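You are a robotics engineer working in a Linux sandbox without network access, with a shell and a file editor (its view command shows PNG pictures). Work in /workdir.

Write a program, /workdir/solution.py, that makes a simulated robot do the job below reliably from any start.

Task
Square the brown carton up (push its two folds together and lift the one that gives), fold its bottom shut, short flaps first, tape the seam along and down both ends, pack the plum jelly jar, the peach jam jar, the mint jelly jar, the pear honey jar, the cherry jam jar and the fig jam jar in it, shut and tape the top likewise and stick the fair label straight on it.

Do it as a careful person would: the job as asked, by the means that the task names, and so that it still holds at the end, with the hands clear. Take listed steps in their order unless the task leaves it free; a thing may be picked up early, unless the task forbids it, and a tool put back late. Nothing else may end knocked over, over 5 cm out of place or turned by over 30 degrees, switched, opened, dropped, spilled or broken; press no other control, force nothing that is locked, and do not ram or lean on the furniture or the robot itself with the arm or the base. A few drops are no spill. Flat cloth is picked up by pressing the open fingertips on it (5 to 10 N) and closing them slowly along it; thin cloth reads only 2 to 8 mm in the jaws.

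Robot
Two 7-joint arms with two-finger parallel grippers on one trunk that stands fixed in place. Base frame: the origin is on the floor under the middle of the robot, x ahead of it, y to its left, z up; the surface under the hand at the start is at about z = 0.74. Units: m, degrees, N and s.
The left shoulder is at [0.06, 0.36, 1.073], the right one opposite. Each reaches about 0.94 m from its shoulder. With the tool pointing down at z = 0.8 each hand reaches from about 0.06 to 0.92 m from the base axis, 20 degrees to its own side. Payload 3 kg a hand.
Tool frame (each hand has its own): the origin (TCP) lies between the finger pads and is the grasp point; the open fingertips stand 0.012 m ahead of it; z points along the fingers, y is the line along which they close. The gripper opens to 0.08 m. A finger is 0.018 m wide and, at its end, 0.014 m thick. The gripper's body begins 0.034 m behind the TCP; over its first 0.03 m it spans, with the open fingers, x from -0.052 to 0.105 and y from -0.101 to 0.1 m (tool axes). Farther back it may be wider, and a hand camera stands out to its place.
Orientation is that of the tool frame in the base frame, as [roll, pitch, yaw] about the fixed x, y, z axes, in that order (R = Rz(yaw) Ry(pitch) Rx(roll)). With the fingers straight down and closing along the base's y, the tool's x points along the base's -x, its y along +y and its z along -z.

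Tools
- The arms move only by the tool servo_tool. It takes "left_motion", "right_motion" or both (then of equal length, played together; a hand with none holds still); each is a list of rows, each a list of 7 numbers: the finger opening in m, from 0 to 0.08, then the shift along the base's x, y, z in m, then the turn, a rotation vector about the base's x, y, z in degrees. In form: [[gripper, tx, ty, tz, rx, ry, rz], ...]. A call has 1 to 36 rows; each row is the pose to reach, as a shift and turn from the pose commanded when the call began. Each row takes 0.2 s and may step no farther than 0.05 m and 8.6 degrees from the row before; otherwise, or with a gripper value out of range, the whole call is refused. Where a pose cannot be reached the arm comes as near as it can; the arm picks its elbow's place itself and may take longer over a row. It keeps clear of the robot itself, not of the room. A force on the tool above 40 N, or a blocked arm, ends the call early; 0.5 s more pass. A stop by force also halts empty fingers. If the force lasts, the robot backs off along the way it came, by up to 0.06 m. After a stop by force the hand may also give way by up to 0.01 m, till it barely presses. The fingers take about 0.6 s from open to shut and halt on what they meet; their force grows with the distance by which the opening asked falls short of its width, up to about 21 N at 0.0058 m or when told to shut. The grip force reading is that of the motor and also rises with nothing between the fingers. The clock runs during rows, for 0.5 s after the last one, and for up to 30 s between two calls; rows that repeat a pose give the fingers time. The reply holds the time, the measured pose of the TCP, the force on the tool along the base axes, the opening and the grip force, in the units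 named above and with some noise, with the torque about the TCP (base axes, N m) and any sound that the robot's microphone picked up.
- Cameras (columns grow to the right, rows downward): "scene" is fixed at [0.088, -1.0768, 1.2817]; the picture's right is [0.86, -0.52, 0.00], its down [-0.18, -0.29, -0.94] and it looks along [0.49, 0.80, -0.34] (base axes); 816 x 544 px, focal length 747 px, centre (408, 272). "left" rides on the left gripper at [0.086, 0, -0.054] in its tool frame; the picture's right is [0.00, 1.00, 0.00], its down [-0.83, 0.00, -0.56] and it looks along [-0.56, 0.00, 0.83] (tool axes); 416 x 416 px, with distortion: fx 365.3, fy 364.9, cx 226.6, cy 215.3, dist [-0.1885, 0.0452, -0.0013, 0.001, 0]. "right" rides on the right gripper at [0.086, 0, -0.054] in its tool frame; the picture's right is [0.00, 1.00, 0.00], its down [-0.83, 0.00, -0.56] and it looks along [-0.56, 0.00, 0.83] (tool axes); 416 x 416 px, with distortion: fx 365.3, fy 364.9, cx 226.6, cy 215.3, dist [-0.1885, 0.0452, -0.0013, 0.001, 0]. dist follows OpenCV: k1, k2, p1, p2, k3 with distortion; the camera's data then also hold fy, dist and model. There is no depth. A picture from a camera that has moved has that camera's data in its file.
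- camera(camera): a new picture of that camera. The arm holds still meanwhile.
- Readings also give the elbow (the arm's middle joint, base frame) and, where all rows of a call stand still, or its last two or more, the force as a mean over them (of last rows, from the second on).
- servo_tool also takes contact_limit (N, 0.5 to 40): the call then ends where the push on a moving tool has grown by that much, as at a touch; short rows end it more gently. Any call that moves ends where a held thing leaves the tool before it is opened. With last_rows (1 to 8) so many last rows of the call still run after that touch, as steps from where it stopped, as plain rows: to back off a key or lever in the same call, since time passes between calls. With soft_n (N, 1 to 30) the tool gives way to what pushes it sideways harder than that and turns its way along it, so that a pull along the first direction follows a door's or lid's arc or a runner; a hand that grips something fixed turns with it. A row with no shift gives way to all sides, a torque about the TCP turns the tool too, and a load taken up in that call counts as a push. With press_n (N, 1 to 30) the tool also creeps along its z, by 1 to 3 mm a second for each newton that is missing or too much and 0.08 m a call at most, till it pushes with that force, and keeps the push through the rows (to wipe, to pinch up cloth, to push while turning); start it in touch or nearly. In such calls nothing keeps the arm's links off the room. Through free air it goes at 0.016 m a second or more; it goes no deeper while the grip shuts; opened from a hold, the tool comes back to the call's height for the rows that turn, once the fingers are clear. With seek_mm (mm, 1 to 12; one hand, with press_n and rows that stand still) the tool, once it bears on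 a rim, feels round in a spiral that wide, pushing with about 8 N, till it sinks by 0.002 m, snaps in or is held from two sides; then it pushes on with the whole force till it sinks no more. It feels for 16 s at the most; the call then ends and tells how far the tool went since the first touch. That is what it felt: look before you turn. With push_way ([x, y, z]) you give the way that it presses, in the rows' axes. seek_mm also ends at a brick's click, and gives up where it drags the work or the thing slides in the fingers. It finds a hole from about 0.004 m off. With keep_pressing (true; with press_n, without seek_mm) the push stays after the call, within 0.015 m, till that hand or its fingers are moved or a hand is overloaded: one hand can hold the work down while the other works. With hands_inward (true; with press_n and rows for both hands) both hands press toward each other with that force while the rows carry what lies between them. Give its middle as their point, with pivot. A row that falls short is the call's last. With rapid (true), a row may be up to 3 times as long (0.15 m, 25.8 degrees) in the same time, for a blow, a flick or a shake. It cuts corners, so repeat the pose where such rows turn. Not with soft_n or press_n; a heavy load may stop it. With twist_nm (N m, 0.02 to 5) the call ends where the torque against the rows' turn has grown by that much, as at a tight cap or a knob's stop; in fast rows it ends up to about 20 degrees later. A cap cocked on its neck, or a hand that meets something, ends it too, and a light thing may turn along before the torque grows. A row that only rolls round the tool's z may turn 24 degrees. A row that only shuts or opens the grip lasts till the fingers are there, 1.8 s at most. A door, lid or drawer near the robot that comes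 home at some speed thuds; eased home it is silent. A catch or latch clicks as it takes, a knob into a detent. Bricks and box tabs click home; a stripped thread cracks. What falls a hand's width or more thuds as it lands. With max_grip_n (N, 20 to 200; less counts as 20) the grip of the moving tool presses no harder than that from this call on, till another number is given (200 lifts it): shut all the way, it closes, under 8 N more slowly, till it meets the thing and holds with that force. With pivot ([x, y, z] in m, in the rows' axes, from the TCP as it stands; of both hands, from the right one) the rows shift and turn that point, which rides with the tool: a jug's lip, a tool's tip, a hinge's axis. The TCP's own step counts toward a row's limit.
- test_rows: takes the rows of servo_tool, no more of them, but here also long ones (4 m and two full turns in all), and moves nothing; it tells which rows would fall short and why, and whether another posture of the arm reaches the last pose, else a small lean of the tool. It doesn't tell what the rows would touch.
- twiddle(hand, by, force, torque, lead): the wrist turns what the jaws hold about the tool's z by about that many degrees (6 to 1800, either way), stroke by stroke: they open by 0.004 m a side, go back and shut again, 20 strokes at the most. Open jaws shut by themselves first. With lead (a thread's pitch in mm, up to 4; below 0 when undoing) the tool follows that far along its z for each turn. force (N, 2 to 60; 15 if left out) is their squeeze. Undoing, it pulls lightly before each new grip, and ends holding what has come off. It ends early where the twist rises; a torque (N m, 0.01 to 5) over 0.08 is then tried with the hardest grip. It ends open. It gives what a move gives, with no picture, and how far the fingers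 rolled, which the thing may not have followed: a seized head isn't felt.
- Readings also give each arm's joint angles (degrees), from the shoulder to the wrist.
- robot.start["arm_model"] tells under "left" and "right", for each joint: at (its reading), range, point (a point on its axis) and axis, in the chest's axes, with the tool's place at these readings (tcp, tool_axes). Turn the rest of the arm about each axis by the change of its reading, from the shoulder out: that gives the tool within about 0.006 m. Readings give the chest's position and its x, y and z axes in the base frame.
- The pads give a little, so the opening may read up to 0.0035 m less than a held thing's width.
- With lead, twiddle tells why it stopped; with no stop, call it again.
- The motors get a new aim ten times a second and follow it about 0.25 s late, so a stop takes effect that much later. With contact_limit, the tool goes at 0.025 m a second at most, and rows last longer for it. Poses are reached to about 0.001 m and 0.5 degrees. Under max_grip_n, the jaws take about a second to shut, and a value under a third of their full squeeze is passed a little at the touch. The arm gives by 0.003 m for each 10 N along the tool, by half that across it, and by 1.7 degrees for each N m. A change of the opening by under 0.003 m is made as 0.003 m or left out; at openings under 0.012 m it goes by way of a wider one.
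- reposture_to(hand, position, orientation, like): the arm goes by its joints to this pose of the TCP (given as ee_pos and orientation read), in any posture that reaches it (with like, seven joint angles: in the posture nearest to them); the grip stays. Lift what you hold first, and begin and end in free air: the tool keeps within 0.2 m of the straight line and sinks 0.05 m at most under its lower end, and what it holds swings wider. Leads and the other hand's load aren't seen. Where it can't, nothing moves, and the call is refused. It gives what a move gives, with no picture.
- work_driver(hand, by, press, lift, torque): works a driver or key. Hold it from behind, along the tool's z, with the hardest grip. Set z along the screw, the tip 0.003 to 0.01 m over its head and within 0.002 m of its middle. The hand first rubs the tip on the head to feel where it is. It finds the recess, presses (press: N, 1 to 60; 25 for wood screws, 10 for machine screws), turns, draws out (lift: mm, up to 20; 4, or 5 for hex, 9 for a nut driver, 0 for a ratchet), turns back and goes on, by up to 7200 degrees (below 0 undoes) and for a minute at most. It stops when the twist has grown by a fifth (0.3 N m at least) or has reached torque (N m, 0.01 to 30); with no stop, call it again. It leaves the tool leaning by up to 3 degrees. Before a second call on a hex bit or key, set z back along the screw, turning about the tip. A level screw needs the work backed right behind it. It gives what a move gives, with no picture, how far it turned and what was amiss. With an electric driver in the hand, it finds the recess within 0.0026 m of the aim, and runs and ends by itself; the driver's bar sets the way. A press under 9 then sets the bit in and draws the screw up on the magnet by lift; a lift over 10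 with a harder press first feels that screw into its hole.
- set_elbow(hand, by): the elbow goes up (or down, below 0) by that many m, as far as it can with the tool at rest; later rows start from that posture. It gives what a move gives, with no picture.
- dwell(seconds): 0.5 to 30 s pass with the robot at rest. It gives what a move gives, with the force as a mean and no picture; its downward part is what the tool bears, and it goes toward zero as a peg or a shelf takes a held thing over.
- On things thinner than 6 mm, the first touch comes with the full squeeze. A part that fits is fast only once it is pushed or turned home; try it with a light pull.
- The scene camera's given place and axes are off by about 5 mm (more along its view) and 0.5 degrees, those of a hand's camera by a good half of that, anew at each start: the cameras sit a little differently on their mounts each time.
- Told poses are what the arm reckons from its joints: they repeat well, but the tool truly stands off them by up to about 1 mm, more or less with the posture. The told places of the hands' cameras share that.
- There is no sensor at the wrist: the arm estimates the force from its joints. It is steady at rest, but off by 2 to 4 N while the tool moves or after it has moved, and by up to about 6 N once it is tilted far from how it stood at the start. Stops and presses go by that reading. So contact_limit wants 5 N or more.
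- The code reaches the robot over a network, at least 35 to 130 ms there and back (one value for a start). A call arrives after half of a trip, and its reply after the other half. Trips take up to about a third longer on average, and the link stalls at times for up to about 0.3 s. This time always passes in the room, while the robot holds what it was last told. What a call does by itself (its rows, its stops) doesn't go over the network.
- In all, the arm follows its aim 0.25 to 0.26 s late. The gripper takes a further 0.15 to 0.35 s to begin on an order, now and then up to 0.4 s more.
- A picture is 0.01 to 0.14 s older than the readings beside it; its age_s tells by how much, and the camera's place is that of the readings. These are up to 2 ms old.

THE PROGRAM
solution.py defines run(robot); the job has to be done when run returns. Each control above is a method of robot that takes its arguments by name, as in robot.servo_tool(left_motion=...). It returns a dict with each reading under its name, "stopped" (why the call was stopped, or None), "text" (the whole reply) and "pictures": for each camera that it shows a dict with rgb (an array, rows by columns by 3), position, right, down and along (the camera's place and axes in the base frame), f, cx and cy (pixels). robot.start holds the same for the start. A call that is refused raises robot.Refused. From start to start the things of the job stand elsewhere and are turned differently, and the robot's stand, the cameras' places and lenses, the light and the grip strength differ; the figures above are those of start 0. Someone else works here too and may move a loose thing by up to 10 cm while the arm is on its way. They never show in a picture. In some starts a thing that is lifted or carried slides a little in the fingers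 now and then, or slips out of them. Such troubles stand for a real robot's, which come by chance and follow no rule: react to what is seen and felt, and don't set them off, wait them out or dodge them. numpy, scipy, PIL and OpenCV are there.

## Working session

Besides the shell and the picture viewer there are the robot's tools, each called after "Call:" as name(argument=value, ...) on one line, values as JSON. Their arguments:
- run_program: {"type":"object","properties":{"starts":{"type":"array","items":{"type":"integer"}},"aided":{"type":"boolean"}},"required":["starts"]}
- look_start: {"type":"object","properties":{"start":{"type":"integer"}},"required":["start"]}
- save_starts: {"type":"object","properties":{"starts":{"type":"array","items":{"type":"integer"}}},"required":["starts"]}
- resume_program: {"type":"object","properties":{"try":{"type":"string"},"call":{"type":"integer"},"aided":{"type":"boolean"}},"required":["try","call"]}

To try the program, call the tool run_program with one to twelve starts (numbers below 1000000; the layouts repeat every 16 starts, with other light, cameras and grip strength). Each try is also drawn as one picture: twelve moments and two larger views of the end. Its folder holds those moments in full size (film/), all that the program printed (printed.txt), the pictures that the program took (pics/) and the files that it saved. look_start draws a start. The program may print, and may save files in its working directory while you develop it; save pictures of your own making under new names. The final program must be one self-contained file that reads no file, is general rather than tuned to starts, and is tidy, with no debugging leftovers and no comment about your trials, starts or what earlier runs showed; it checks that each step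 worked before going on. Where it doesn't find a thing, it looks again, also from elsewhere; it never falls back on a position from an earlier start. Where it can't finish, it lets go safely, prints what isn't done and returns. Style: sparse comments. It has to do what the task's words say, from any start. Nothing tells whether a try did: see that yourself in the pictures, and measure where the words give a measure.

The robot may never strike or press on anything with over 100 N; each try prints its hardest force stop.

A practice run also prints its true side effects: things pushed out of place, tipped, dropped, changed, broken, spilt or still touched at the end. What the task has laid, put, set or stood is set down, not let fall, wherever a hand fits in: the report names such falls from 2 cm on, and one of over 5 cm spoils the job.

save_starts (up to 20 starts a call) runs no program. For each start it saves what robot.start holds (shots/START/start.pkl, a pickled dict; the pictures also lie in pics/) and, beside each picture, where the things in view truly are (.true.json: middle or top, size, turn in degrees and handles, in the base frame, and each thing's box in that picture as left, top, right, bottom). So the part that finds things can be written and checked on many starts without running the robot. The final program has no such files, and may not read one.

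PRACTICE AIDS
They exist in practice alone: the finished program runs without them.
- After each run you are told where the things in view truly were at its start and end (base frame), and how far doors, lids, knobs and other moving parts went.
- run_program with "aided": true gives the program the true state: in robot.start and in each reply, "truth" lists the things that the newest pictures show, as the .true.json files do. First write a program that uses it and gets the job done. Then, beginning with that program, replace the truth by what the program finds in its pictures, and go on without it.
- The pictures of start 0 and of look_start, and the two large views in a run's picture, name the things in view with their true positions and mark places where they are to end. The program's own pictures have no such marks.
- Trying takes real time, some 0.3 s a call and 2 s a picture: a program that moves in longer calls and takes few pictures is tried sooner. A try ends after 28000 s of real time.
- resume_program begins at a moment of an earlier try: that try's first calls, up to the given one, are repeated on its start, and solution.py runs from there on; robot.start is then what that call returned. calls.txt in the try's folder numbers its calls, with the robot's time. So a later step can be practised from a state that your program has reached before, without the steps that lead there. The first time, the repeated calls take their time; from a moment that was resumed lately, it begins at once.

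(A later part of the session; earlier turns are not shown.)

```bash
cd /workdir; sed -n 1,370p src/f_job.py
```

```text
# ---------------------------------------------------------------- the job

# Where the carton is worked on (x, y, yaw), chosen so that both arms reach all round it.
FLAT_PLACE = vec(0.70, -0.05, -90)
WORK_PLACE = vec(0.68, -0.10, -8)
LANDING_PLACE = vec(0.68, -0.18, -8)
SHOULDER = {"left": vec(0.06, 0.36), "right": vec(0.06, -0.36)}
ASIDE = {"left": vec(0.58, 0.32, 1.1), "right": vec(0.58, -0.45, 1.1)}
PARKING = {"left": ((0.76, 0.68, 0.60), (0.52, 0.555)), "right": ((0.745, 0.67, 0.595), (-0.72, -0.755))}
EDGE = {"left": (0.16, 0.52), "right": (-0.36, -0.6)}
# Hand, l, n and the hand's yaw for which its fingers fit between the jars.
SLOTS = (("left", 0, -0.038, 90), ("left", 0, 0.038, 90), ("left", -0.056, -0.028, 132),
         ("right", -0.056, 0.028, 228), ("right", 0.056, 0.028, 132), ("right", 0.056, -0.028, 228))
NEUTRAL = {"left": (5, 10, 5, 105, 0, 60, -20), "right": (0, 5, 5, 110, 0, 60, -20)}
FLAP_POSTURE = (67, 31, -25, 121, -125, 51, 74)
SQUEEZE_POSTURE = {"left": (2, 60, 15, 78, 70, 78, -135), "right": (-25, 40, 28, 119, 92, 60, -158)}
LABEL_POSTURE = (-52, 64, 56, 110, -115, 32, -25)
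LYING_SPREAD, STANDING_SPREAD = (0.015, 0.015, 5, 12), (0.015, 0.015, 5, 3, 8, 8, 8, 8)


def need(condition, trouble):
    if not condition:
        raise Failed(trouble)


class Job(Arms):
    def __init__(self, robot):
        super().__init__(robot)
        self.held = {}
        self.lying = self.standing = self.gun = self.gun_home = self.label = self.spots = self.views = None
        self.peeled = self.nipped = False

    def attempt(self, action, *arguments, **options):
        try:
            action(*arguments, **options)
        except (Failed, self.robot.Refused):
            pass

    def holds(self, h):
        return h in self.held and self.opening(h) > 0.001 and not self.grip[h]

    def let_go(self):
        """Puts down what the hands hold and takes them up and away."""
        for h in ("right", "left"):
            self.wait(0.5)
            for _ in range(3):
                if self.holds(h):
                    self.attempt(self.go, h, raised(self.aim[h], 0.1), step=0.03)
                    self.attempt(self.put_down, h, *self.held[h])
            if self.holds(h):
                self.attempt(self.lower, h, raised(self.aim[h], -0.3), 10)
            self.held.pop(h, None)
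            p, R = self.aim[h]
            opening = 0.0 if h == "left" and self.nipped else max(self.grip[h], min(self.opening(h) + 0.015, 0.08))
            self.attempt(self.go, h, (p, R, opening), (p - 0.05 * R[:, 2],))
            self.attempt(self.go, h, raised(self.aim[h], np.clip(1.08 - self.aim[h][0][2], 0, 0.25)))
        for h in HANDS:
            self.attempt(self.reposture, h, (ASIDE[h], DOWN), NEUTRAL[h])

    def put_down(self, h, pose, height, opening, slow=0.033):
        self.go(h, raised(pose, height), raised(pose, slow), step=0.04)
        self.set_down(h, pose, min(height, 0.15), opening, 10)

    def set_down(self, h, pose, height, opening, limit):
        need(self.lower(h, pose, limit) < 0.03, "something is in the way")
        self.go(h, (None, None, opening))
        self.held.pop(h)
        self.go(h, raised(self.aim[h], 0.025), step=0.0125)
        self.go(h, raised(pose, height))

    # ------------------------------------------------------------ looking

    def scan(self, h):
        """Views of the hand's side of the table from more and more places."""
        for x, y, z in ((0.6, 0.3, 1.16), (0.6, 0.5, 1.16), (0.6, 0.12, 1.16),
                        (0.7, 0.35, 1.1), (0.62, 0.6, 1.1), (0.52, 0.4, 1.1)):
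            self.go(h, (vec(x, SIDE[h] * y - 0.05, z), DOWN, 0.08))
            yield self.look(h)

    def search(self, h, finder, name):
        for view in self.scan(h):
            found = finder(view)
            if found is not None:
                return found
        raise Failed(f"the {name} isn't in sight")

    def survey_jars(self, count):
        """Lids of the jars that stand on the table, from left to right."""
        lids, seen = [], []
        for views in zip(*map(self.scan, HANDS)):
            seen += views
            for lid in [lid for view in views for lid in find_lids(view)]:
                inside = self.standing is not None and apart(lid, self.standing) < 0.11
                if not inside and apart(lid, self.label) > 0.05 and all(apart(lid, other) > 0.03 for other in lids):
                    lids.append(lid)
            if len(lids) >= count:
                return sorted(lids, key=lambda lid: -lid[1])
        self.stand_jar(seen, self.fixtures() + [drum(lid, 0.026, 0) for lid in lids])
        raise Failed("a jar had fallen over")

    def see_fallen(self, h, jar, near):
        for yaw in sorted((180, 130, 230), key=lambda a: abs(cosd(a - jar[2]))):
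            p, R = looking_at(vec(*jar[:2], TABLE + 0.026), yaw, 0.3)
            self.go(h, (p - 1.3 * max(apart(p, SHOULDER[h]) - 0.77, 0) * X, R, 0.08))
            seen = find_fallen_jar(self.look(h), near)
            if seen is not None:
                return seen
        raise Failed("the fallen jar isn't in sight")

    def overlook(self, point):
        """Both cameras look at the point from the robot's side, and again from elsewhere if asked."""
        for yaw, distance in ((125, 0.48), (100, 0.55), (145, 0.58)):
            self.both(lambda h: [(*looking_at(point, SIDE[h] * yaw, distance), 0.08)])
            yield [self.look(h) for h in HANDS]

    def see_sleeve(self, *corners):
        middle = vec(0.7, -0.1, TABLE + 0.04) if self.lying is None else Sleeve(self.lying).at(0, -0.05, 0.05)
        for views in self.overlook(middle):
            if corners:
                guesses = [np.r_[self.lying[:3], corner] for corner in corners]
                found = find_carton(views, lying_shape, guesses, LYING_SPREAD)
            else:
                found = find_flat_carton(views)
            if found is not None:
                self.lying = found
                return Sleeve(found)
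        raise Failed("the carton isn't in sight")

    def see_box(self, upright, *flaps):
        """flaps: pairs of angles that the short and the long upper flaps may have."""
        guesses = [np.r_[self.standing[:3], 90, short, short, long, long] for short, long in flaps]
        for views in self.overlook(vec(*self.standing[:2], rim_height(upright) - 0.025)):
            found = find_carton(views, lambda p: standing_shape(p, upright), guesses, STANDING_SPREAD)
            if found is not None:
                self.standing, self.views = found, views
                return Box(found, upright)
        raise Failed("the carton isn't in sight")

    # ------------------------------------------------------------ jars

    def jar_grip(self, h, lid, near):
        """Yaw at which the fingers keep clear of the things near; a far jar is taken with a tilt, by the fingertips."""
        x, y = lid[:2] - SHOULDER[h]
        reach, outward = math.hypot(x, y), math.degrees(math.atan2(y, x))
        need(reach < 0.925, "a jar stands out of reach")
        tilt = np.clip(300 * (reach - 0.765), 0, 42)
        turns = range(-90, 91, 15) if tilt < 8 else range(-30, 31, 15)
        yaw = max((outward + a for a in turns), key=lambda a: min(
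            0.018, *(room(lid + s * heading(a + 90), near) for s in (0.044, -0.044))) - 1e-5 * abs(a - outward))
        return turn(Z, yaw), turn(Y, -tilt) @ DOWN, vec(-np.clip(reach - 0.894, 0, 0.021), 0, -0.007)

    def take_jar(self, h, lid, R, offset):
        back = 0.06 * R[:, 2] * (1, 1, 0)
        self.go(h, (lid + 0.13 * Z - back, R, 0.074), (lid + (0.06 + np.linalg.norm(back)) * Z - back,))
        seen = lid_centre(self.look(h), lid)
        need(seen is not None and apart(seen, lid) < 0.013, "a jar isn't where it was")
        self.go(h, (seen + offset * (1, 1, 0) + 0.022 * Z,), step=0.025)
        self.go(h, (seen + offset,), contact_limit=12)
        width = self.shut(h)
        self.held[h] = ((seen + offset, R), 0.12, 0.074)
        need(0.046 < width < 0.056, "the fingers missed a jar")
        return width

    def fallen_grip(self, h, jar, near):
        """Yaw, tilt and width of the grip, across the jar or by its ends, that is best in reach and clear of things."""
        x, y = SHOULDER[h] - jar[:2]
        grips = []
        for k, width in enumerate((0.051, 0.065) * 2):
            yaw = (jar[2] + 90 * k) % 360
            tilt = 300 * max(math.hypot(x, y) - 0.765, 0) / max(unit((x, y, 0)) @ heading(yaw), 0.1)
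            fingers, body = (min(room(jar + s * heading(yaw + 90), things) for s in (wide, -wide))
                             for wide, things in ((width / 2 + 0.014, near), (0.08, feeder_shape(self.label))))
            merit = min(fingers, 0.012) + 0.1 * min(body, 0.03) - 0.001 * max(tilt - 33, 0) - 1e-6 * abs(yaw - 180)
            if abs(yaw - 180) < 105:
                grips.append((merit, yaw, min(tilt, 33), width))
        return max(grips)[1:]

    def take_fallen(self, h, hold, width):
        self.go(h, (*raised(hold, 0.14), min(width + 0.017, 0.08)), raised(hold, 0.045))
        need(self.lower(h, hold, 12) < 0.008, "something is in the way")
        self.held[h] = (hold, 0.12, width + 0.015)
        need(abs(self.shut(h) - width) < 0.005, "the fingers missed the fallen jar")

    def stand_jar(self, views, near):
        """Lays a fallen jar near the table's edge with its lid to the robot, and tips it up by the lid."""
        jar = next((jar for jar in (find_fallen_jar(view, near) for view in views) if jar is not None), None)
        need(jar is not None, "not all jars are in sight")
        h = "left" if jar[1] > -0.1 else "right"
        site = max((vec(0.63, y, TABLE + 0.035) for y in np.linspace(*EDGE[h], 13)), key=lambda p: min(
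            0.06, *(room(p + s * Y, near) for s in (-0.07, 0, 0.07))) - 0.01 * apart(p, jar))
        for _ in range(4):
            jar = self.see_fallen(h, jar, near)
            if same_place(jar, (*site[:2], 180), 0.015, 15):
                break
            yaw, tilt, width = self.fallen_grip(h, jar, near)
            goal = np.clip((yaw + 180 - jar[2] + 10) % 360 - 10, 90, 270)
            self.take_fallen(h, (vec(*jar[:2], site[2]), lean(heading(yaw), tilt)), width)
            self.go(h, raised(self.aim[h], 0.1), ((self.aim[h][0] + site) / 2 + 0.1 * Z, lean(-X, tilt)))
            self.put_down(h, (site, lean(heading(goal), tilt * (width < 0.06))), 0.1, width + 0.013)
            jar = vec(*site[:2], jar[2] + goal - yaw)
        else:
            raise Failed("the fallen jar doesn't stay where it is laid")
        out = heading(jar[2])
        self.take_fallen(h, (vec(*jar[:2], TABLE + 0.027) + 0.02 * out, lean(out, 33)), 0.051)
        self.go(h, raised(self.aim[h], 0.06))
        self.put_down(h, (vec(0.605, site[1], TABLE + 0.053), lean(out, -52)), 0.04, 0.07)
        self.go(h, raised(self.aim[h], 0.05), (self.aim[h][0] + 0.15 * Z, DOWN))

    def park_jars(self):
        """Makes room round the carton."""
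        self.label = self.search("left", find_label, "label")
        self.gun = self.search("right", find_gun, "tape gun")
        lids = self.survey_jars(6)
        if self.spots is None:
            rows = {h: [[vec(x, y, LID) for x in xs] for y in ys] for h, (xs, ys) in PARKING.items()}
            self.spots = {h: max(rows[h], key=lambda row: min(0.07, *(room(p, self.fixtures()) for p in row))) for h in HANDS}
        self.park("left", lids[:3])
        self.park("right", lids[3:])

    def fixtures(self):
        return feeder_shape(self.label) + gun_shape(self.gun)

    def park(self, h, lids):
        """Moves the jars that are off the hand's parking spots on to free ones; returns where all of them stand."""
        lids = sorted(lids, key=lambda lid: lid[0])
        for k, lid in enumerate(lids):
            if all(apart(lid, spot) > 0.015 for spot in self.spots[h]):
                others = [drum(other, 0.026, 0) for other in lids if other is not lid]
                yaw, R, offset = self.jar_grip(h, lid, self.fixtures() + others)
                self.take_jar(h, lid, yaw @ R, yaw @ offset)
                lids[k] = max(self.spots[h], key=lambda spot: min(room(spot, others), 0.04))
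                self.go(h, raised(self.aim[h], 0.1))
                self.put_down(h, (lids[k] + offset + 0.0005 * Z, R), 0.1, 0.074)
        return lids

    def calibrate(self):
        """Finds how the hand cameras sit by looking at the parked jars from several sides."""
        sightings = {h: [] for h in HANDS}
        for yaw, distance in ((180, 0.22), (110, 0.24), (120, 0.45), (180, 0.45), (230, 0.42), (235, 0.24)):
            self.both(lambda h: [(*looking_at(self.spots[h][1], SIDE[h] * yaw, distance), 0.08)])
            for h in HANDS:
                view = self.look(h)
                seen = [lid_centre(view, spot) for spot in self.spots[h]]
                sightings[h] += [(view, k, view.project(lid)) for k, lid in enumerate(seen) if lid is not None]
        self.both(lambda h: [raised(self.aim[h], 0.1), (ASIDE[h], DOWN)])
        for h in HANDS:
            self.reposture(h, self.aim[h], NEUTRAL[h])
            need(len(sightings[h]) >= 10, "the parked jars aren't in sight")
            self.mount[h], misfit = camera_mount(sightings[h], self.spots[h])
            need(misfit < 5, "the views of the parked jars don't agree")

    def empty_slots(self):
        box = self.see_box(True, (-60, -65))
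        self.both(lambda h: [(ASIDE[h], DOWN)])
        return box, [slot for slot in SLOTS if all(lid_centre(view, box.lid(*slot[1:3])) is None for view in self.views)]

    def pack(self):
        box, slots = self.empty_slots()
        for lid, (h, l, n, yaw) in zip(self.name_jars(slots), slots):
            other = HANDS[h == "left"]
            if apart(self.aim[other][0], box.origin) < 0.33:
                self.go(other, (ASIDE[other], DOWN))
            width = self.take_jar(h, lid, DOWN, -0.003 * Z)
            self.go(h, raised(self.aim[h], 0.15))
            place = box.lid(l, n) - 0.003 * Z, tool(-Z, heading(box.yaw + yaw))
            self.put_down(h, place, 0.15, width + 0.007, slow=0.075)
        need(not self.empty_slots()[1], "not all jars stand in the carton")

    def name_jars(self, slots):
        """Lids of the jars that are still to pack in the order of the list, each hand's by their colours."""
        lids, ordered = self.survey_jars(len(slots)), []
        for h, jams in zip(HANDS, (JAMS[:3], JAMS[3:])):
            own = self.park(h, lids[len(ordered):][:sum(slot[0] == h for slot in slots)])
            if len(own) > 1:
                self.go(h, looking_at(np.mean(own, 0) - 0.03 * Z, SIDE[h] * 120, 0.3))
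                view = self.look(h)
                colours = np.array([jam_colour(view, lid) for lid in own])
                order = min(permutations(range(len(own))), key=lambda o: np.sum((colours[list(o)] - jams[-len(own):]) ** 2))
                own = [own[k] for k in order]
            ordered += own
        return ordered

    # ------------------------------------------------------------ squaring up

    def slide_flat(self):
        """Both hands press on the flat carton and slide it to where they reach its folds."""
        for press in (0.003, 0.003, 0.004, 0.005, 0.005):
            sleeve = self.see_sleeve()
            if same_place(self.lying, FLAT_PLACE, 0.012, 4):
                return sleeve
            way = [Sleeve(p) for p in np.linspace(self.lying, np.r_[FLAT_PLACE, 2], 7)]
            self.both(lambda h: [sleeve.on_flat(h, -0.15), sleeve.on_flat(h, -0.02)])
            self.both(lambda h: [sleeve.on_flat(h, -0.004)], step=0.008)
            self.both(lambda h: [sleeve.on_flat(h, press)], step=0.0015)
            self.both(lambda h: [place.on_flat(h, press) for place in way[1:]], step=0.008, deg=3)
            self.both(lambda h: [way[-1].on_flat(h, -0.1)])
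            self.lying = np.r_[FLAT_PLACE, 2]
        raise Failed("the flat carton doesn't slide")

    def open_folds(self, sleeve):
        def folds(gap, up=0.0):
            return {"left": [raised(sleeve.left_fold(gap), up)], "right": [raised(sleeve.right_fold(gap), up)]}

        self.move(folds(0.01, 0.1))
        self.move(folds(0.006, 0.012), step=0.025)
        self.move(folds(0.005), step=0.002)
        self.move(folds(-0.005), step=0.003)
        lifts = ((3, 6), (6, 6), (12, 6), (20, 10), (30, 20), (40, 28), (50, 36), (60, 44))
        self.move({"left": [sleeve.left_fold(-0.0075, tilt) for _, tilt in lifts],
                   "right": [sleeve.right_fold(-0.0075, corner) for corner, _ in lifts]}, step=0.005, deg=4)
        self.wait(2)
        self.go("right", *[sleeve.right_fold(0.0004 * (60 - a) - 0.0075, a) for a in (50, 40, 30, 20)], step=0.015)
        clear = sleeve.right_fold(0.025, 20)
        self.move({"left": [raised(sleeve.left_fold(0.008, 44), 0.01), raised(sleeve.left_fold(0.03, 20), 0.2)],
                   "right": [clear, raised(clear, 0.15)]})

    def overbend(self, sleeve, seconds):
        """Bends the corners well past square, since the card springs back."""
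        waiting = sleeve.at(-0.17, 0.12, 0.22), turn(Y, -20) @ DOWN, 0.07
        beside = sleeve.right_wall(sleeve.corner - 3, 0.012)
        self.move({"left": [waiting], "right": [raised(beside, 0.2)]})
        self.move({"left": [sleeve.lower_flap(0.04, 0.03), sleeve.lower_flap(0, 0.005)], "right": [beside]}, step=0.035)
        self.go("left", sleeve.lower_flap(0, -0.006), step=0.004)
        self.go("right", *map(sleeve.right_wall, sweep(sleeve.corner, 135.5, 5)))
        self.wait(seconds)
        self.go("right", *map(sleeve.right_wall, sweep(135.5, 63, 5)), raised(sleeve.right_wall(63, 0.01), 0.12))
        self.go("left", sleeve.lower_flap(0, 0.01), sleeve.lower_flap(0.06, 0.04), step=0.02)
        self.go("left", waiting)

    def square(self):
        if self.lying is None or self.see_sleeve(2, 25, 90, 50, 70).corner < 12:
            self.open_folds(self.slide_flat())
            need(self.see_sleeve(25, 2, 40).corner >= 12, "the folds didn't give")
        for seconds in (12, 18, 25):
            if self.lying[3] > 87:
                return
            self.overbend(Sleeve(self.lying), seconds)
            self.see_sleeve(90, 70)
        need(self.lying[3] > 84, "the carton springs back from square")

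    def has_stood_up(self):
        """After a mishap the tube may lie or stand."""
        views = next(self.overlook(vec(*WORK_PLACE[:2], TABLE + 0.09)))
        lying = find_carton(views, lying_shape, [self.lying], LYING_SPREAD)
        standing = find_carton(views, standing_shape, [np.r_[WORK_PLACE, 90, 0, 0, 0, 0]], STANDING_SPREAD)
        if standing is None or (lying is not None and overlap(views, lying_shape(lying)) > overlap(views, standing_shape(standing))):
            return False
        self.standing = standing
        return True

    def stand_up(self):
        """Stands the tube on its top flaps, so that the bottom can be shut from above."""
        if self.standing is not None and self.has_stood_up():
            return
        sleeve = self.see_sleeve(90)
        hold, goal = sleeve.upper_flap(), Box(WORK_PLACE, False).pinch()
        ready = hold[0] - 0.1 * hold[1][:, 2], hold[1]
        self.move({"left": [(vec(0.48, 0.18, 1.1), turn(Y, -30) @ DOWN, 0.06)],
                   "right": [looking_at(sleeve.at(0, -0.02, 0.06), -100, 0.55)]})
        self.reposture("left", raised(ready, 0.18), FLAP_POSTURE)
        self.go("left", ready, step=0.03)
        seen = find_carton([self.look("right")], lying_shape, [self.lying], LYING_SPREAD)
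        need(seen is None or same_place(seen, self.lying, 0.008, 3), "the carton isn't where it was")
        self.move({"left": [hold], "right": [(ASIDE["right"], DOWN)]}, step=0.03)
        self.carry_by_flap([raised(hold[:2], 0.125), raised(goal, 0.06)], goal)
        self.reposture("left", looking_at(goal[0] - 0.08 * Z, 125, 0.48), NEUTRAL["left"])
        need(self.has_stood_up(), "the carton doesn't stand")
```

```bash
cd /workdir; sed -n 370,712p src/f_job.py
```

```text
    def carry_by_flap(self, way, goal):
        need(0.001 < self.shut("left") < 0.007, "the fingers missed the flap")
        self.held["left"], self.standing = (goal, 0.06, 0.05), WORK_PLACE
        self.go("left", *way, raised(goal, 0.015), step=0.018, deg=5)
        self.set_down("left", goal, 0.09, 0.05, 7)

    def settle(self, upright, *flaps):
        """Lifts the carton to the work place by a flap that still stands up, if it is off it."""
        for _ in range(4):
            box = self.see_box(upright, *flaps)
            if same_place(self.standing, WORK_PLACE, 0.009, 3) or abs(self.standing[6]) > 12:
                return box
            hold, goal = box.pinch(0.05), Box(WORK_PLACE, upright).pinch()
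            self.move({"left": [raised(hold, 0.08)], "right": [(ASIDE["right"], DOWN)]})
            self.go("left", hold, step=0.025)
            self.carry_by_flap([raised(hold[:2], 0.015)], goal)
        raise Failed("the carton doesn't stay at the work place")

    # ------------------------------------------------------------ flaps

    def fold_short(self):
        box = self.settle(False, (0, 0), (90, 0))
        self.both(lambda h: [raised(box.push_short(h, 0, 0.01), 0.04)])
        self.both(lambda h: [box.push_short(h, 0, 0.01)] + [box.push_short(h, a) for a in sweep(0, 120)], step=0.015)
        self.both(lambda h: [(vec(*self.aim[h][0][:2], box.origin[2] - 0.038),)], step=0.004)
        self.wait(9)
        # The pads would drag the carton up by a flap that hangs down, so they first give way along its arc.
        self.both(lambda h: [(self.aim[h][0] + 0.015 * SIDE[h] * box.l + 0.01 * Z,)], step=0.004)
        self.both(lambda h: [raised(self.aim[h], 0.105)], step=0.02)
        self.see_box(False, (90, 0), (0, 0))
        need(min(self.standing[4:6]) > 65, "the short flaps have sprung back")

    def fold_long(self):
        box = self.settle(False, (90, 0), (90, 50))
        self.both(lambda h: [raised(box.push_long(h, 0, 0.01), 0.07), box.push_long(h, 0, 0.01)])
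        self.both(lambda h: [box.push_long(h, a) for a in sweep(0, 84)], step=0.015, contact_limit=16)
        self.both(lambda h: [box.push_long(h, 92)], step=0.004)
        self.wait(7)
        self.both(lambda h: [box.push_long(h, a) for a in sweep(92, 45)] + [raised(box.push_long(h, 45, 0.01), 0.1)])
        self.see_box(False, (90, 50), (90, 0))
        need(min(self.standing[6:]) > 28, "the long flaps have sprung back")

    def bottom_is_up(self):
        box = self.see_box(False, (90, 90))
        seam = np.vstack([view.along(box.at(-0.09, 0, 0), box.at(0.09, 0, 0)) for view in self.views])
        return (is_tape(seam) & (seam[:, 0] > 0.75)).mean() > 0.5

    def turn_over(self):
        """Both hands squeeze the long walls and roll the carton end over end."""
        if not self.bottom_is_up():
            return
        box, goal = Box(self.standing, False), Box(LANDING_PLACE, True)
        low, high = 0.1, 0.17
        end = HIGH + FLAP + BOARD / 2 - low
        for h in HANDS:
            self.go(h, (box.at(-0.03, 0.2 * SIDE[h], 0.2),))
            self.reposture(h, box.squeeze(h, 0, 0.34, 0.08), SQUEEZE_POSTURE[h])
        self.both(lambda h: [box.squeeze(h, 0, low + 0.01, 0.04), box.squeeze(h, 0, low, 0.008)], step=0.03)
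        self.both(lambda h: [box.squeeze(h, 0, low, -0.004)], step=0.003)
        self.both(lambda h: [box.squeeze(h, 0, high, -0.004)], step=0.015)
        self.both(lambda h: [box.squeeze(h, roll, high, -0.004) for roll in sweep(0, 180, 6)])
        self.both(lambda h: [goal.squeeze(h, 180, z, -0.004) for z in (0.15, end + 0.012)], step=0.015, deg=3)
        self.both(lambda h: [goal.squeeze(h, 180, end + 0.001, -0.004), goal.squeeze(h, 180, end + 0.003, 0.007)], step=0.004)
        self.both(lambda h: [goal.squeeze(h, 180, end + 0.05, 0.015), goal.squeeze(h, 180, 0.32, 0.08)], step=0.035)
        self.standing = LANDING_PLACE
        for h in HANDS:
            self.reposture(h, looking_at(goal.origin, SIDE[h] * 125, 0.48), NEUTRAL[h])
        need(not self.bottom_is_up(), "the carton hasn't turned over")

    def spread_flaps(self):
        """Bends the top flaps outward, out of the hands' way."""
        box = self.settle(True, (0, 0), (0, -65), (-60, -65))
        for pose, angle in ((box.spread_long, -118), (box.spread_short, -110)):
            self.both(lambda h: [raised(pose(h, 0, 0.008), 0.07)])
            self.both(lambda h: [pose(h, 0, 0.008)] + [pose(h, a) for a in sweep(0, angle)], step=0.018)
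            self.wait(6)
            self.both(lambda h: [pose(h, a) for a in sweep(angle, -55, 10)] + [raised(pose(h, -55), 0.12)])
        self.see_box(True, (-60, -65), (0, -65), (0, 0))
        need(max(self.standing[4:]) < -40, "the top flaps don't stay open")

    def shut_top(self):
        """The left hand keeps both short flaps down until the first long flap lies over them."""
        box = self.see_box(True, (-60, -65), (55, -65), (80, 38))
        if min(self.standing[6:]) > 28:
            return
        start = min(*self.standing[4:6], 0) - 2
        self.both(lambda h: [raised(box.pull_short(h, start, 0.012), 0.12)])
        self.both(lambda h: [box.pull_short(h, start, 0.012)], step=0.02)
        self.both(lambda h: [box.pull_short(h, a) for a in sweep(start, 40)], step=0.015)
        self.move({"left": [box.pull_short("left", max(a - 28, 40)) for a in sweep(40, 126)],
                   "right": [box.pull_short("right", min(a, 97)) for a in sweep(40, 126)]}, step=0.015)
        for h, angle, reached in (("right", self.standing[7] - 2, 65), ("left", self.standing[6] - 2, -24)):
            p, out, beside = self.aim[h][0], SIDE[h] * box.n, box.push_long(h, angle, 0.014)
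            self.go(h, (p + 0.03 * Z + 0.012 * out,), (p + 0.09 * Z + 0.08 * out,), raised(beside, 0.08), beside)
            self.go(h, *[box.push_long(h, a) for a in sweep(angle, reached)], step=0.015)
        self.go("right", *[box.push_long("right", a) for a in sweep(65, 91)], step=0.015)
        self.go("left", *[box.push_long("left", a) for a in sweep(-24, 90)], step=0.015)
        self.wait(7)
        self.both(lambda h: [box.push_long(h, a) for a in sweep(90, 34, 14)] + [raised(box.push_long(h, 34, 0.02), 0.08)])
        self.see_box(True, (80, 38), (55, 0), (55, -65))
        need(min(self.standing[6:]) > 28, "the top flaps have sprung back")

    # ------------------------------------------------------------ tape

    def turn_gun_over(self):
        """Lifts it by the handle's end until it hangs, and lays it down on its other side."""
        ahead, way, site = heading(self.gun[2]), heading(-40), vec(0.56, -0.4, TABLE + 0.04)
        hold = vec(*self.gun[:2], TABLE + 0.022) - 0.063 * ahead, lean(-ahead, 0)
        self.go("right", (*raised(hold, 0.2), 0.05), raised(hold, 0.04))
        need(self.lower("right", hold, 12) < 0.008, "something is in the way")
        need(0.019 < self.shut("right") < 0.025, "the fingers missed the gun's handle")
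        arc = [(site + 0.31 * (1 - cosd(a)) * way + 0.25 * sind(a) * Z, lean(way, -15 - a / 3)) for a in sweep(90, 0)]
        self.go("right", (hold[0] + 0.15 * Z + 0.03 * ahead,), (hold[0] + 0.31 * Z + 0.1 * ahead,), step=0.025)
        self.go("right", (vec(0.7, -0.5, TABLE + 0.32), lean(-X, 0)), (None, lean(way, 0)), raised(arc[0], 0.03), step=0.03)
        self.go("right", *arc, step=0.02)
        self.lower("right", raised(arc[-1], -0.012), 10)
        self.go("right", (None, None, 0.05))
        self.go("right", raised(arc[-1], 0.15), (ASIDE["right"], DOWN))
        self.gun = self.search("right", find_gun, "tape gun")

    def hover_over_gun(self):
        for _ in range(5):
            above = gun_hold(self.gun)[0]
            self.go("right", (above + 0.25 * Z, turn(Z, self.gun[2]) @ DOWN, 0.04), (above + 0.17 * Z,))
            expected, seen = self.gun, find_gun(self.look("right"))
            self.gun = self.search("right", find_gun, "tape gun") if seen is None else seen
            if self.gun[4] < 0:
                self.turn_gun_over()
            elif seen is not None and same_place(seen, expected, 0.004, 2):
                return
        raise Failed("the tape gun isn't seen clearly")

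    def take_gun(self):
        self.hover_over_gun()
        hold = gun_hold(self.gun)
        self.go("right", raised(hold, 0.04))
        self.go("right", hold, step=0.005, contact_limit=15)
        need(0.019 < self.shut("right") < 0.025, "the fingers missed the gun's handle")
        if self.gun_home is None:
            self.gun_home = self.gun
        self.gun = self.gun_home
        self.held["right"] = (raised(gun_hold(self.gun), 0.001), 0.15, 0.038)
        self.go("right", raised(hold, 0.15), step=0.03)

    def put_gun_back(self):
        if not self.holds("right"):
            self.take_gun()
        self.put_down("right", *self.held["right"])
        self.gun_home = None

    def press_until(self, sound, pose, depths, box, limit):
        """Presses the gun on an end wall, step by step, until the sound comes or the push has grown to the limit."""
        before = self.force("right")
        for depth in depths:
            self.go("right", pose(depth), step=0.005)
            if sound in self.heard or abs((self.force("right") - before) @ box.l) > limit:
                return depth
        return None

    def is_taped(self, box):
        """Looks along the seam from both ends."""
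        for h, way, yaw in (("left", -1, 160), ("right", 1, -30)):
            before = self.aim[h]
            self.go(h, looking_at(box.at(way * HALF_L, 0, -0.01), box.yaw + yaw, 0.185))
            view = self.look(h)
            self.go(h, before)
            seam = [view.along(box.at(0, n, 0), box.at(way * 0.104, n, 0)) for n in (-0.012, 0.012)]
            wall = view.along(box.at(way * HALF_L, 0, -0.002), box.at(way * HALF_L, 0, -0.038))
            if min(is_tape(line).mean() for line in seam + [wall]) < 0.9:
                return False
        return True

    def tape(self, upright):
        for strip in range(3):
            box = self.see_box(upright, (90, 90), (90, 55), (80, 38))
            if (strip or min(self.standing[6:]) > 65) and self.is_taped(box):
                break
            need(strip < 2, "the tape doesn't cover the seam and both ends")
            self.lay_tape(box)
        if self.gun_home is not None:
            self.put_gun_back()

    def lay_tape(self, box):
        end, top, first, low = HALF_L + ROLLER, BOARD / 2 + ROLLER, -0.034, -0.04
        self.move({"left": [raised(box.clamp(30), 0.08)], "right": [(ASIDE["right"], DOWN)]})
        self.go("left", box.clamp(30, -0.008), step=0.025)
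        for angle in (45, 60, 75):
            self.go("left", box.clamp(angle), step=0.005)
        self.go("left", box.clamp(90), box.clamp(90, 0.006), step=0.004)
        self.take_gun()

        self.go("right", box.roller(end + 0.02, 0.09, 14), step=0.04, deg=7)
        self.go("right", box.roller(end + 0.01, 0, 14), box.roller(end + 0.007, first, 14), step=0.02)
        depth = self.press_until("rip", lambda d: box.roller(end - d, first, 14), np.arange(0.002, 0.024, 0.003), box, 8)
        need(depth is not None, "the tape doesn't take on the far end")
        self.go("right", *[box.roller(end - depth - 0.003, z, swing) for z, swing in ((first, 14), (low, 14), (-0.006, 16))],
                step=0.005)
        self.go("right", box.roller(end - 0.002, -0.004, 14), box.roller(end - 0.002, top + 0.006, 14),
                box.roller(0.096, top + 0.006, 5), step=0.005, deg=4)
        hanging = self.force("right")[2]
        self.go("right", box.roller(0.096, top - 0.003, 5), step=0.003)
        top += np.clip((self.force("right")[2] - hanging - 13) / 2500, -0.006, 0.006)
        self.go("right", box.roller(0.05, top - 0.003, 0), step=0.008)
        need(self.opening("right") < 0.0245, "the gun has turned in the fingers")

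        self.go("left", raised(self.aim["left"], 0.03), box.steady(0.03), box.steady(0.004))
        self.go("left", box.steady(-0.007), step=0.004)
        self.go("right", *[box.roller(l, top - 0.003, swing) for l, swing in ((0, 0), (-0.05, 5), (-0.09, 15), (-0.105, 20))],
                step=0.008, deg=3)
        self.go("right", box.roller(-0.106, top + 0.005, 22), box.roller(-end - 0.008, top + 0.002, 45),
                box.roller(-end - 0.008, -0.008, 76), step=0.008, deg=5)
        self.go("left", box.steady(-0.007, 8), deg=5)
        depth = self.press_until("rip", lambda d: box.roller(d - end, -0.008, 76), np.arange(-0.002, 0.017, 0.003), box, 4.5)
        need(depth is not None, "the tape doesn't take on the near end")
        self.go("right", box.roller(depth + 0.003 - end, low, 76), step=0.004)
        self.go("right", box.roller(depth - 0.003 - end, low, 60), box.roller(depth - 0.003 - end, low, 40), deg=4)
        if "snap" not in self.heard:
            self.press_until("snap", lambda d: box.roller(depth + d - end, low, 38), np.arange(-0.001, 0.014, 0.002), box, 9)
        self.go("right", box.roller(-end - 0.03, low, 40), step=0.01)
        p, R = box.roller(-end - 0.03, 0, 34)
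        self.go("right", (p - 0.13 * box.n, R), (vec(0.52, -0.4, box.origin[2] + 0.24),), step=0.03)
        self.go("left", box.steady(0.03, 8), box.steady(0.16, 8))
        self.put_gun_back()

    # ------------------------------------------------------------ label

    def peel_label(self):
        self.both(lambda h: [looking_at(vec(*self.label[:2], LABEL_Z), 180, 0.26) if h == "left" else (ASIDE[h], DOWN)])
        seen = find_label(self.look("left"))
        if seen is None and self.peeled:
            return
        self.label = self.search("left", find_label, "label") if seen is None else seen
        ahead, self.peeled = heading(self.label[2]), True

        def at(along, up, pitch, opening=None):
            return nip(vec(*self.label[:2], LABEL_Z + up) + along * ahead, ahead, pitch, opening)

        self.go("left", (at(-0.1, 0.24, 40)[0], None, 0.03))
        self.reposture("left", at(-0.04, 0.17, 40), LABEL_POSTURE)
        self.go("left", at(-0.08, 0.07, 40), step=0.03)
        self.go("left", at(-0.063, 0.019, 40), at(-0.032, -0.003, 40), at(-0.032, 0.012, 40), step=0.012)
        self.shut("left")
        self.nipped = True
        self.go("left", at(-0.033, 0.018, 42), at(-0.03, 0.03, 45), at(-0.018, 0.058, 45), step=0.005)
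        self.go("left", at(-0.023, 0.1, 45), step=0.01)
        self.go("left", at(-0.04, 0.14, 45))

    def held_label(self, box):
        """How the label sits in the left hand, as the right camera sees it over the carton."""
        hover = nip(box.at(-0.009, LABEL_N, 0.087), box.l, 40, 0.0)
        if angle_between(self.aim["left"][1], hover[1]) > 60:
            self.reposture("left", raised(hover, 0.15), LABEL_POSTURE)
        self.go("left", raised(hover, 0.035), hover, step=0.03, deg=6)
        for yaw in (-70, -50):
            self.go("right", (*looking_at(box.at(0.02, LABEL_N, 0.055), box.yaw + yaw, 0.25), 0.08))
            seat = best_fit([self.look("right")], lambda p: held_label_shape(p, self.pose("left")),
                            [(0, 0, 0, 8), (0.012, 0, 15, 8), (0.012, 0, -15, 8)], (0.01, 0.008, 10, 3), 0.55, paperness)
            if seat is not None:
                return seat
        return None

    def lay_label(self, box, seat):
        """Lays it far end first; the right hand holds it down while the left finger comes off the glue."""
        def at(along, up, opening=None):
            p, R, _ = nip(box.at(along, LABEL_N, BOARD / 2 + up), box.l, 40)
            straight = R @ turn(Y, -seat[2])
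            return p - 0.002 * R[:, 2] - straight @ vec(seat[1], 0, max(seat[0], -0.004)), straight, opening

        self.go("left", at(-0.009, 0.08), at(-0.009, 0.07))
        self.go("left", at(-0.015, 0.055), at(-0.022, 0.042), at(-0.028, 0.029), at(-0.031, 0.019), step=0.005)
        self.go("right", box.pin_label(0.1), box.pin_label(0.02))
        self.go("right", box.pin_label(-0.0035), step=0.004)
        self.nipped = False
        self.go("left", at(-0.031, 0.022, 0.008), (), ())
        self.go("left", at(-0.047, 0.027), at(-0.066, 0.034), step=0.004)
        self.move({"left": [at(-0.09, 0.1), at(-0.09, 0.2)], "right": [box.pin_label(0.06), (ASIDE["right"], DOWN)]})
        self.reposture("left", (ASIDE["left"], DOWN), NEUTRAL["left"])

    def laid_label(self, box):
        for yaw, distance in ((180, 0.28), (230, 0.34)):
            self.go("right", (*looking_at(box.at(0, LABEL_N, 0), box.yaw + yaw, distance), 0.08))
            label = find_label(self.look("right"), box.origin[2] + BOARD / 2)
            if label is not None and apart(label, box.origin) < 0.1:
                return label
        return None

    def stick_label(self):
        box, label = Box(self.standing, True), None
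        if not self.nipped:
            box = self.see_box(True, (90, 90))
            self.both(lambda h: [(ASIDE[h], DOWN)])
            label = self.laid_label(box) if self.peeled else None
            if label is None:
                self.peel_label()
        if label is None:
            seat = self.held_label(box)
            self.nipped = seat is not None
            need(self.nipped, "the label isn't in the fingers")
            self.lay_label(box, seat)
            label = self.laid_label(box)
            need(label is not None, "the label isn't on the carton")
        self.press_label(label, box.origin[2] + BOARD / 2)
        need(abs(label[2] - box.yaw) < 4, "the label is askew")

    def press_label(self, label, top):
        for opening in (0.04, 0.0):
            presses = [(vec(*label[:2], top + 0.012) + along * heading(label[2]), turn(Z, label[2]) @ DOWN, opening)
                       for along in (0.0375, 0.0125, -0.0125, -0.0375)]
            self.go("right", raised(presses[0], 0.02), (), ())
            self.go("right", *[raised(press, z) for press in presses for z in (0.008, -0.0035, -0.0035, -0.0035, 0.008)], step=0.007)
        self.go("right", raised(self.aim["right"], 0.1), (ASIDE["right"], DOWN, 0.08))


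# What is done, how, and how often it may be tried.
STEPS = (("making room round the carton", Job.park_jars, 12),
         ("checking the hand cameras", Job.calibrate, 3),
         ("squaring the carton", Job.square, 4),
         ("standing it bottom up", Job.stand_up, 5),
         ("folding the short bottom flaps", Job.fold_short, 4),
         ("folding the long bottom flaps", Job.fold_long, 3),
         ("taping the bottom", lambda job: job.tape(False), 5),
         ("turning the carton over", Job.turn_over, 3),
         ("opening the top", Job.spread_flaps, 4),
         ("packing the jars", Job.pack, 12),
         ("shutting the top", Job.shut_top, 3),
         ("taping the top", lambda job: job.tape(True), 5),
         ("sticking the label on", Job.stick_label, 4))


def run(robot):
    job = Job(robot)
    for number, (name, step, tries) in enumerate(STEPS):
        for _ in range(tries):
            try:
                step(job)
                break
            except (Failed, robot.Refused) as trouble:
                print(f"Trouble in {name}: {trouble}")
                job.let_go()
        else:
            print("Not done: " + ", ".join(entry[0] for entry in STEPS[number:]))
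            return
```

```bash
cd /workdir; cat src/a_geo.py src/b_see.py src/d_arms.py
```

```text
"""Erects, packs, tapes and labels the carton."""
import math
from itertools import permutations, product

import cv2
import numpy as np
from scipy.optimize import least_squares
from scipy.spatial.transform import Rotation

X, Y, Z = np.eye(3)
HANDS = ("left", "right")
SIDE = {"left": 1, "right": -1}
TABLE = 0.74
BOARD = 0.0035
LONG, SHORT, HIGH, FLAP = 0.21, 0.145, 0.091, 0.074
HALF_L, HALF_N = LONG / 2 + BOARD, SHORT / 2 + BOARD
LID = TABLE + 0.065
LABEL_Z = TABLE + 0.075


class Failed(Exception):
    pass


def vec(*a):
    return np.array(a, float)


def unit(v):
    return np.asarray(v, float) / np.linalg.norm(v)


def sind(a):
    return math.sin(math.radians(a))


def cosd(a):
    return math.cos(math.radians(a))


def turn(axis, deg):
    return Rotation.from_rotvec(unit(axis) * math.radians(deg)).as_matrix()


def heading(deg):
    return vec(cosd(deg), sind(deg), 0)


def angle_between(A, B):
    return math.degrees(Rotation.from_matrix(A @ B.T).magnitude())


def apart(p, q):
    return math.hypot(p[0] - q[0], p[1] - q[1])


def same_place(p, q, distance, deg):
    """p and q begin with x, y and yaw."""
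    return apart(p, q) < distance and abs(p[2] - q[2]) < deg


def tool(z, x):
    """Tool axes with the fingers along z and the camera on the side of x."""
    z = unit(z)
    x = unit(x - z * (z @ x))
    return np.column_stack([x, np.cross(z, x), z])


DOWN = tool(-Z, -X)


# ---------------------------------------------------------------- seeing

TABLE_COLOUR = vec(0.84, 1.0, 0.80)
# Tints are the shares of red, green and blue. The jams: plum, peach, mint, pear, cherry, fig.
JAMS = np.array([(0.39, 0.31, 0.30), (0.57, 0.32, 0.11), (0.26, 0.53, 0.21),
                 (0.45, 0.39, 0.15), (0.62, 0.22, 0.16), (0.49, 0.33, 0.18)])
GOLD, GLASS, GREEN, GREY = vec(0.5, 0.39, 0.11), vec(0.35, 0.35, 0.3), vec(0.32, 0.38, 0.3), vec(0.335, 0.345, 0.32)


def restored(rgb, blown):
    """Raises overexposed channels to what paper, card and tape have there."""
    (r, g, b), (r_blown, g_blown, b_blown) = np.moveaxis(rgb, -1, 0), np.moveaxis(blown, -1, 0)
    b = np.maximum(b, b_blown * np.where(g_blown, 1.4, 0.93 * g))
    g = np.maximum(g, g_blown * 1.07 * b)
    r = np.maximum(r, r_blown * np.minimum(1.82 * g - 0.87 * b, 1.36 * g))
    return np.float32(np.stack([r, g, b], -1))


class View:
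    """A picture, in colours relative to the table's, and its camera."""

    def __init__(self, picture, gain=None, mount=np.zeros(6)):
        rgb = np.asarray(picture["rgb"], np.float32)
        if gain is None:
            green = (rgb[..., 1] + 1) / (rgb[..., 0] + 1)
            gain = TABLE_COLOUR / np.median(rgb[np.abs(green / np.quantile(green, 0.75) - 1) < 0.08] + 0.1, 0)
        self.gain, self.rgb = gain, restored(rgb * np.float32(gain), rgb > 247)
        self.focal = vec(picture["f"], picture.get("fy", picture["f"]))
        self.centre = vec(picture["cx"], picture["cy"])
        self.dist = picture.get("dist", np.zeros(5))
        axes = np.array([picture["right"], picture["down"], picture["along"]], float)
        self.told = np.array(picture["position"], float), Rotation.from_matrix(axes).as_matrix()
        small = self.rgb[::4, ::4]
        self.card = is_card(small).astype(int) - is_table(small)
        self.remount(mount)

    def remount(self, mount):
        self.eye = self.told[0] + mount[:3] @ self.told[1]
        self.axes = Rotation.from_rotvec(mount[3:]).as_matrix() @ self.told[1]

    def project(self, points):
        q = (points - self.eye) @ self.axes.T
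        xy = q[..., :2] / np.maximum(q[..., 2:], 0.01)
        x, y = xy[..., :1], xy[..., 1:]
        r2 = np.minimum(x * x + y * y, 1.5)
        k1, k2, p1, p2, k3 = self.dist
        skew = np.concatenate([2 * p1 * x * y + p2 * (r2 + 2 * x * x), p1 * (r2 + 2 * y * y) + 2 * p2 * x * y], -1)
        return (xy * (1 + r2 * (k1 + r2 * (k2 + r2 * k3))) + skew) * self.focal + self.centre

    def shows(self, uv, margin=0):
        return ((uv >= margin) & (uv <= vec(*self.rgb.shape[1::-1]) - 1 - margin)).all(-1)

    def sample(self, uv):
        return cv2.remap(self.rgb, uv.astype(np.float32), None, cv2.INTER_LINEAR)

    def along(self, start, end):
        return self.sample(self.project(np.linspace(start, end, 40)[None]))[0]

    def plan(self, corner, size, step):
        """The level plane through corner, from above: rows run along x, columns along y."""
        x, y = np.meshgrid(np.arange(0, size[0], step), np.arange(0, size[1], step), indexing="ij")
        return self.sample(self.project(corner + np.stack([x, y, 0 * x], -1)))


def disc(radius):
    k = np.arange(-math.ceil(radius), math.ceil(radius) + 1)
    return (np.hypot(*np.meshgrid(k, k)) <= radius).astype(np.uint8)


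def warmth(rgb):
    """Above zero on card, tape and the gun, below zero on the table."""
    return rgb[..., 0] - 1.03 * rgb[..., 1]


def is_table(rgb):
    r, g, b = np.moveaxis(rgb, -1, 0)
    return (r < 0.94 * g) & (r > 0.7 * g) & (b < 0.95 * g) & (g > 0.25)


def is_red(rgb):
    return (rgb[..., 0] > 0.6) & (rgb[..., 0] > 2.2 * rgb[..., 1]) & (rgb[..., 2] > 0.65 * rgb[..., 1])


def is_card(rgb):
    r, g, b = np.moveaxis(rgb, -1, 0)
    return (r > 1.12 * g) & (r < 1.5 * g) & (b < 0.82 * g) & (b > 0.45 * g)


def is_tape(rgb):
    r, g, b = np.moveaxis(rgb, -1, 0)
    return (b < 0.47 * r) & (r > 1.25 * g)


def whiteness(rgb):
    return rgb[..., 2] - 1.1


def paperness(rgb):
    """Above zero on paper in any light, below zero on card, tape and the table."""
    r, g, b = np.moveaxis(rgb, -1, 0)
    return np.minimum(b - 0.7 * r, 2 * (r - 0.92 * g))


def tint(rgb):
    return rgb / rgb.sum(-1, keepdims=True).clip(0.01)


def unlike(rgb, shares):
    return np.linalg.norm(tint(rgb) - np.float32(shares), axis=-1)


def jar_side(view, lid):
    """Colours on the side of an upright jar that faces the camera."""
    facing = math.degrees(math.atan2(*(view.eye - lid)[1::-1]))
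    side = np.array([[lid + 0.026 * heading(facing + a) - down * Z for a in range(-50, 51, 10)]
                     for down in np.linspace(0.022, 0.058, 10)])
    return view.sample(view.project(side)).reshape(-1, 3)


def gingham(rgb):
    r, g, b = np.moveaxis(rgb, -1, 0)
    return (r > 0.8) & (r > 0.95 * g) & (np.abs(g - 1.06 * b) < 0.11 * r)


def lid_centre(view, guess, least=0.6):
    step, half = 0.0004, 0.04
    corner = guess - vec(half, half, 0)
    mask = gingham(view.plan(corner, (2 * half, 2 * half), step)).astype(np.float32)
    inner, outer = disc(0.023 / step), disc(0.026 / step)
    pad = (len(outer) - len(inner)) // 2
    score = cv2.matchTemplate(mask, (2.0 * np.pad(inner, pad) - outer).astype(np.float32), cv2.TM_CCORR)
    if score.max() < least * inner.sum():
        return None
    at = np.argwhere(score >= 0.99 * score.max()).mean(0) + len(outer) // 2
    centre = corner + step * vec(*at, 0)
    rim = centre + 0.027 * np.array([X, -X, Y, -Y])
    return centre if view.shows(view.project(rim)).all() else None


def find_lids(view):
    """Middles of the chequered lids of all upright jars in the view, some of them twice."""
    step, corner, lids = 0.002, vec(0.5, -0.84, LID), []
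    blurred = cv2.GaussianBlur(view.plan(corner, (0.52, 1.48), step), (0, 0), 2)
    r, g = blurred[..., 0], blurred[..., 1]
    # A lid that glare has bleached must stand out more clearly as a disc.
    for redness, least in ((1.22, 0.6), (1.03, 0.84)):
        pink = gingham(blurred) & (r > redness * g) & (g > 0.6)
        cores = cv2.erode(pink.astype(np.uint8), disc(7), borderValue=0)
        middles = cv2.connectedComponentsWithStats(cores)[3][1:]
        lids += [lid_centre(view, corner + step * vec(row, column, 0), least) for column, row in middles]
    return [lid for lid in lids if lid is not None and is_table(jar_side(view, lid)).mean() < 0.8]


# ---------------------------------------------------------------- moving
# A pose is (position, axes, opening); an item that is None or left out stays as it is.


def raised(pose, by):
    return (pose[0] + by * Z, *pose[1:])


def sweep(start, end, by=7.0):
    return np.linspace(start, end, math.ceil(abs(end - start) / by) + 1)[1:]


def lean(out, deg):
    """Fingers down, with the wrist leaning to the side where the camera is."""
    return tool(-Z * cosd(deg) - out * sind(deg), out)


def touch(point, R, normal, opening, side=None):
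    """Pose whose fingertips, or only the one on the given side, lie against a face at the point."""
    y = 0.0 if side is None else np.sign(R[:, 1] @ side) * (opening / 2 + 0.007)
    wide = opening / 2 + 0.014 if side is None else 0.007
    stand_off = 0.009 * abs(R[:, 0] @ normal) + wide * abs(R[:, 1] @ normal)
    return point + stand_off * normal - R @ vec(0, y, 0.012), R, opening


def looking_at(point, yaw, distance):
    """Fingers down, with the camera looking at the point from the direction yaw."""
    R = tool(-Z, heading(yaw))
    return point + R @ (distance * vec(0.562, 0, -0.827) - vec(0.086, 0, -0.054)), R


class Arms:
    def __init__(self, robot):
        self.robot, self.state, self.heard = robot, robot.start, ""
        self.aim = {h: self.pose(h) for h in HANDS}
        self.grip = {h: float(np.clip(self.opening(h), 0, 0.08)) for h in HANDS}
        self.gain = dict.fromkeys(HANDS)
        self.mount = {h: np.zeros(6) for h in HANDS}

    def pose(self, h):
        axes = Rotation.from_euler("xyz", self.state[h + "_orientation"], degrees=True).as_matrix()
        return np.array(self.state[h + "_ee_pos"], float), axes

    def force(self, h):
        return np.array(self.state[h + "_ft_force"], float)

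    def opening(self, h):
        return self.state[h + "_opening"]

    def trace(self, ways, step, deg):
        """Small steps through the poses, in time with each other for both hands."""
        paths = {h: [(*self.aim[h], self.grip[h])] for h in ways}
        for k in range(max(map(len, ways.values()))):
            legs = {}
            for h, way in ways.items():
                start, asked = paths[h][-1], (*way[min(k, len(way) - 1)], None, None, None)
                legs[h] = start, [old if new is None else new for old, new in zip(start, asked)]
            count = math.ceil(max(max(np.linalg.norm(b[0] - a[0]) / step, angle_between(b[1], a[1]) / deg, 1)
                                  for a, b in legs.values()))
            for h, (a, b) in legs.items():
                spin = Rotation.from_matrix(b[1] @ a[1].T).as_rotvec()
                paths[h] += [(a[0] + (b[0] - a[0]) * t, Rotation.from_rotvec(spin * t).as_matrix() @ a[1], b[2])
                             for t in np.linspace(0, 1, count + 1)[1:]]
        return {h: path[1:] for h, path in paths.items()}

    def rows(self, paths):
        return {h + "_motion": [[float(g), *map(float, p - self.aim[h][0]),
                                 *map(float, Rotation.from_matrix(R @ self.aim[h][1].T).as_rotvec(degrees=True))]
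                                for p, R, g in path] for h, path in paths.items()}

    def move(self, ways, step=0.045, deg=8.0, **options):
        paths, self.heard = self.trace(ways, step, deg), ""
        for first in range(0, max(map(len, paths.values())), 36):
            part = {h: path[first:first + 36] for h, path in paths.items()}
            self.state = self.robot.servo_tool(**self.rows(part), **options)
            lines = self.state["text"].split("\n")
            self.heard += "".join(line for line in lines if "heard" in line)
            trouble = self.state["stopped"] or next((line for line in lines if "out of reach" in line), None)
            for h, path in part.items():
                self.aim[h], self.grip[h] = self.pose(h) if trouble else path[-1][:2], path[-1][2]
            if trouble:
                raise Failed(trouble)

    def lower(self, h, pose, limit):
        """Goes slowly to the pose, or until the load is set down; returns how far above the pose it ends."""
        try:
            self.go(h, pose, step=0.004, contact_limit=limit)
        except Failed as stop:
            if "as much as was asked" not in str(stop):
                raise
        return self.aim[h][0][2] - pose[0][2]

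    def go(self, h, *way, **options):
        self.move({h: way}, **options)

    def both(self, way, **options):
        self.move({h: way(h) for h in HANDS}, **options)

    def shut(self, h):
        self.go(h, (None, None, 0.0))
        return self.opening(h)

    def wait(self, seconds):
        self.state = self.robot.dwell(seconds=seconds)

    def reposture(self, h, pose, like):
        angles = Rotation.from_matrix(pose[1]).as_euler("xyz", degrees=True)
        self.state = self.robot.reposture_to(hand=h, position=pose[0].tolist(), orientation=angles.tolist(),
                                             like=[float(q) for q in like])
        self.aim[h] = self.pose(h)
        if np.linalg.norm(self.aim[h][0] - pose[0]) > 0.02:
            raise Failed("the arm didn't reach its new posture")

    def look(self, h):
        view = View(self.robot.camera(camera=h)["pictures"][h], self.gain[h], self.mount[h])
        self.gain[h] = view.gain
        return view
```

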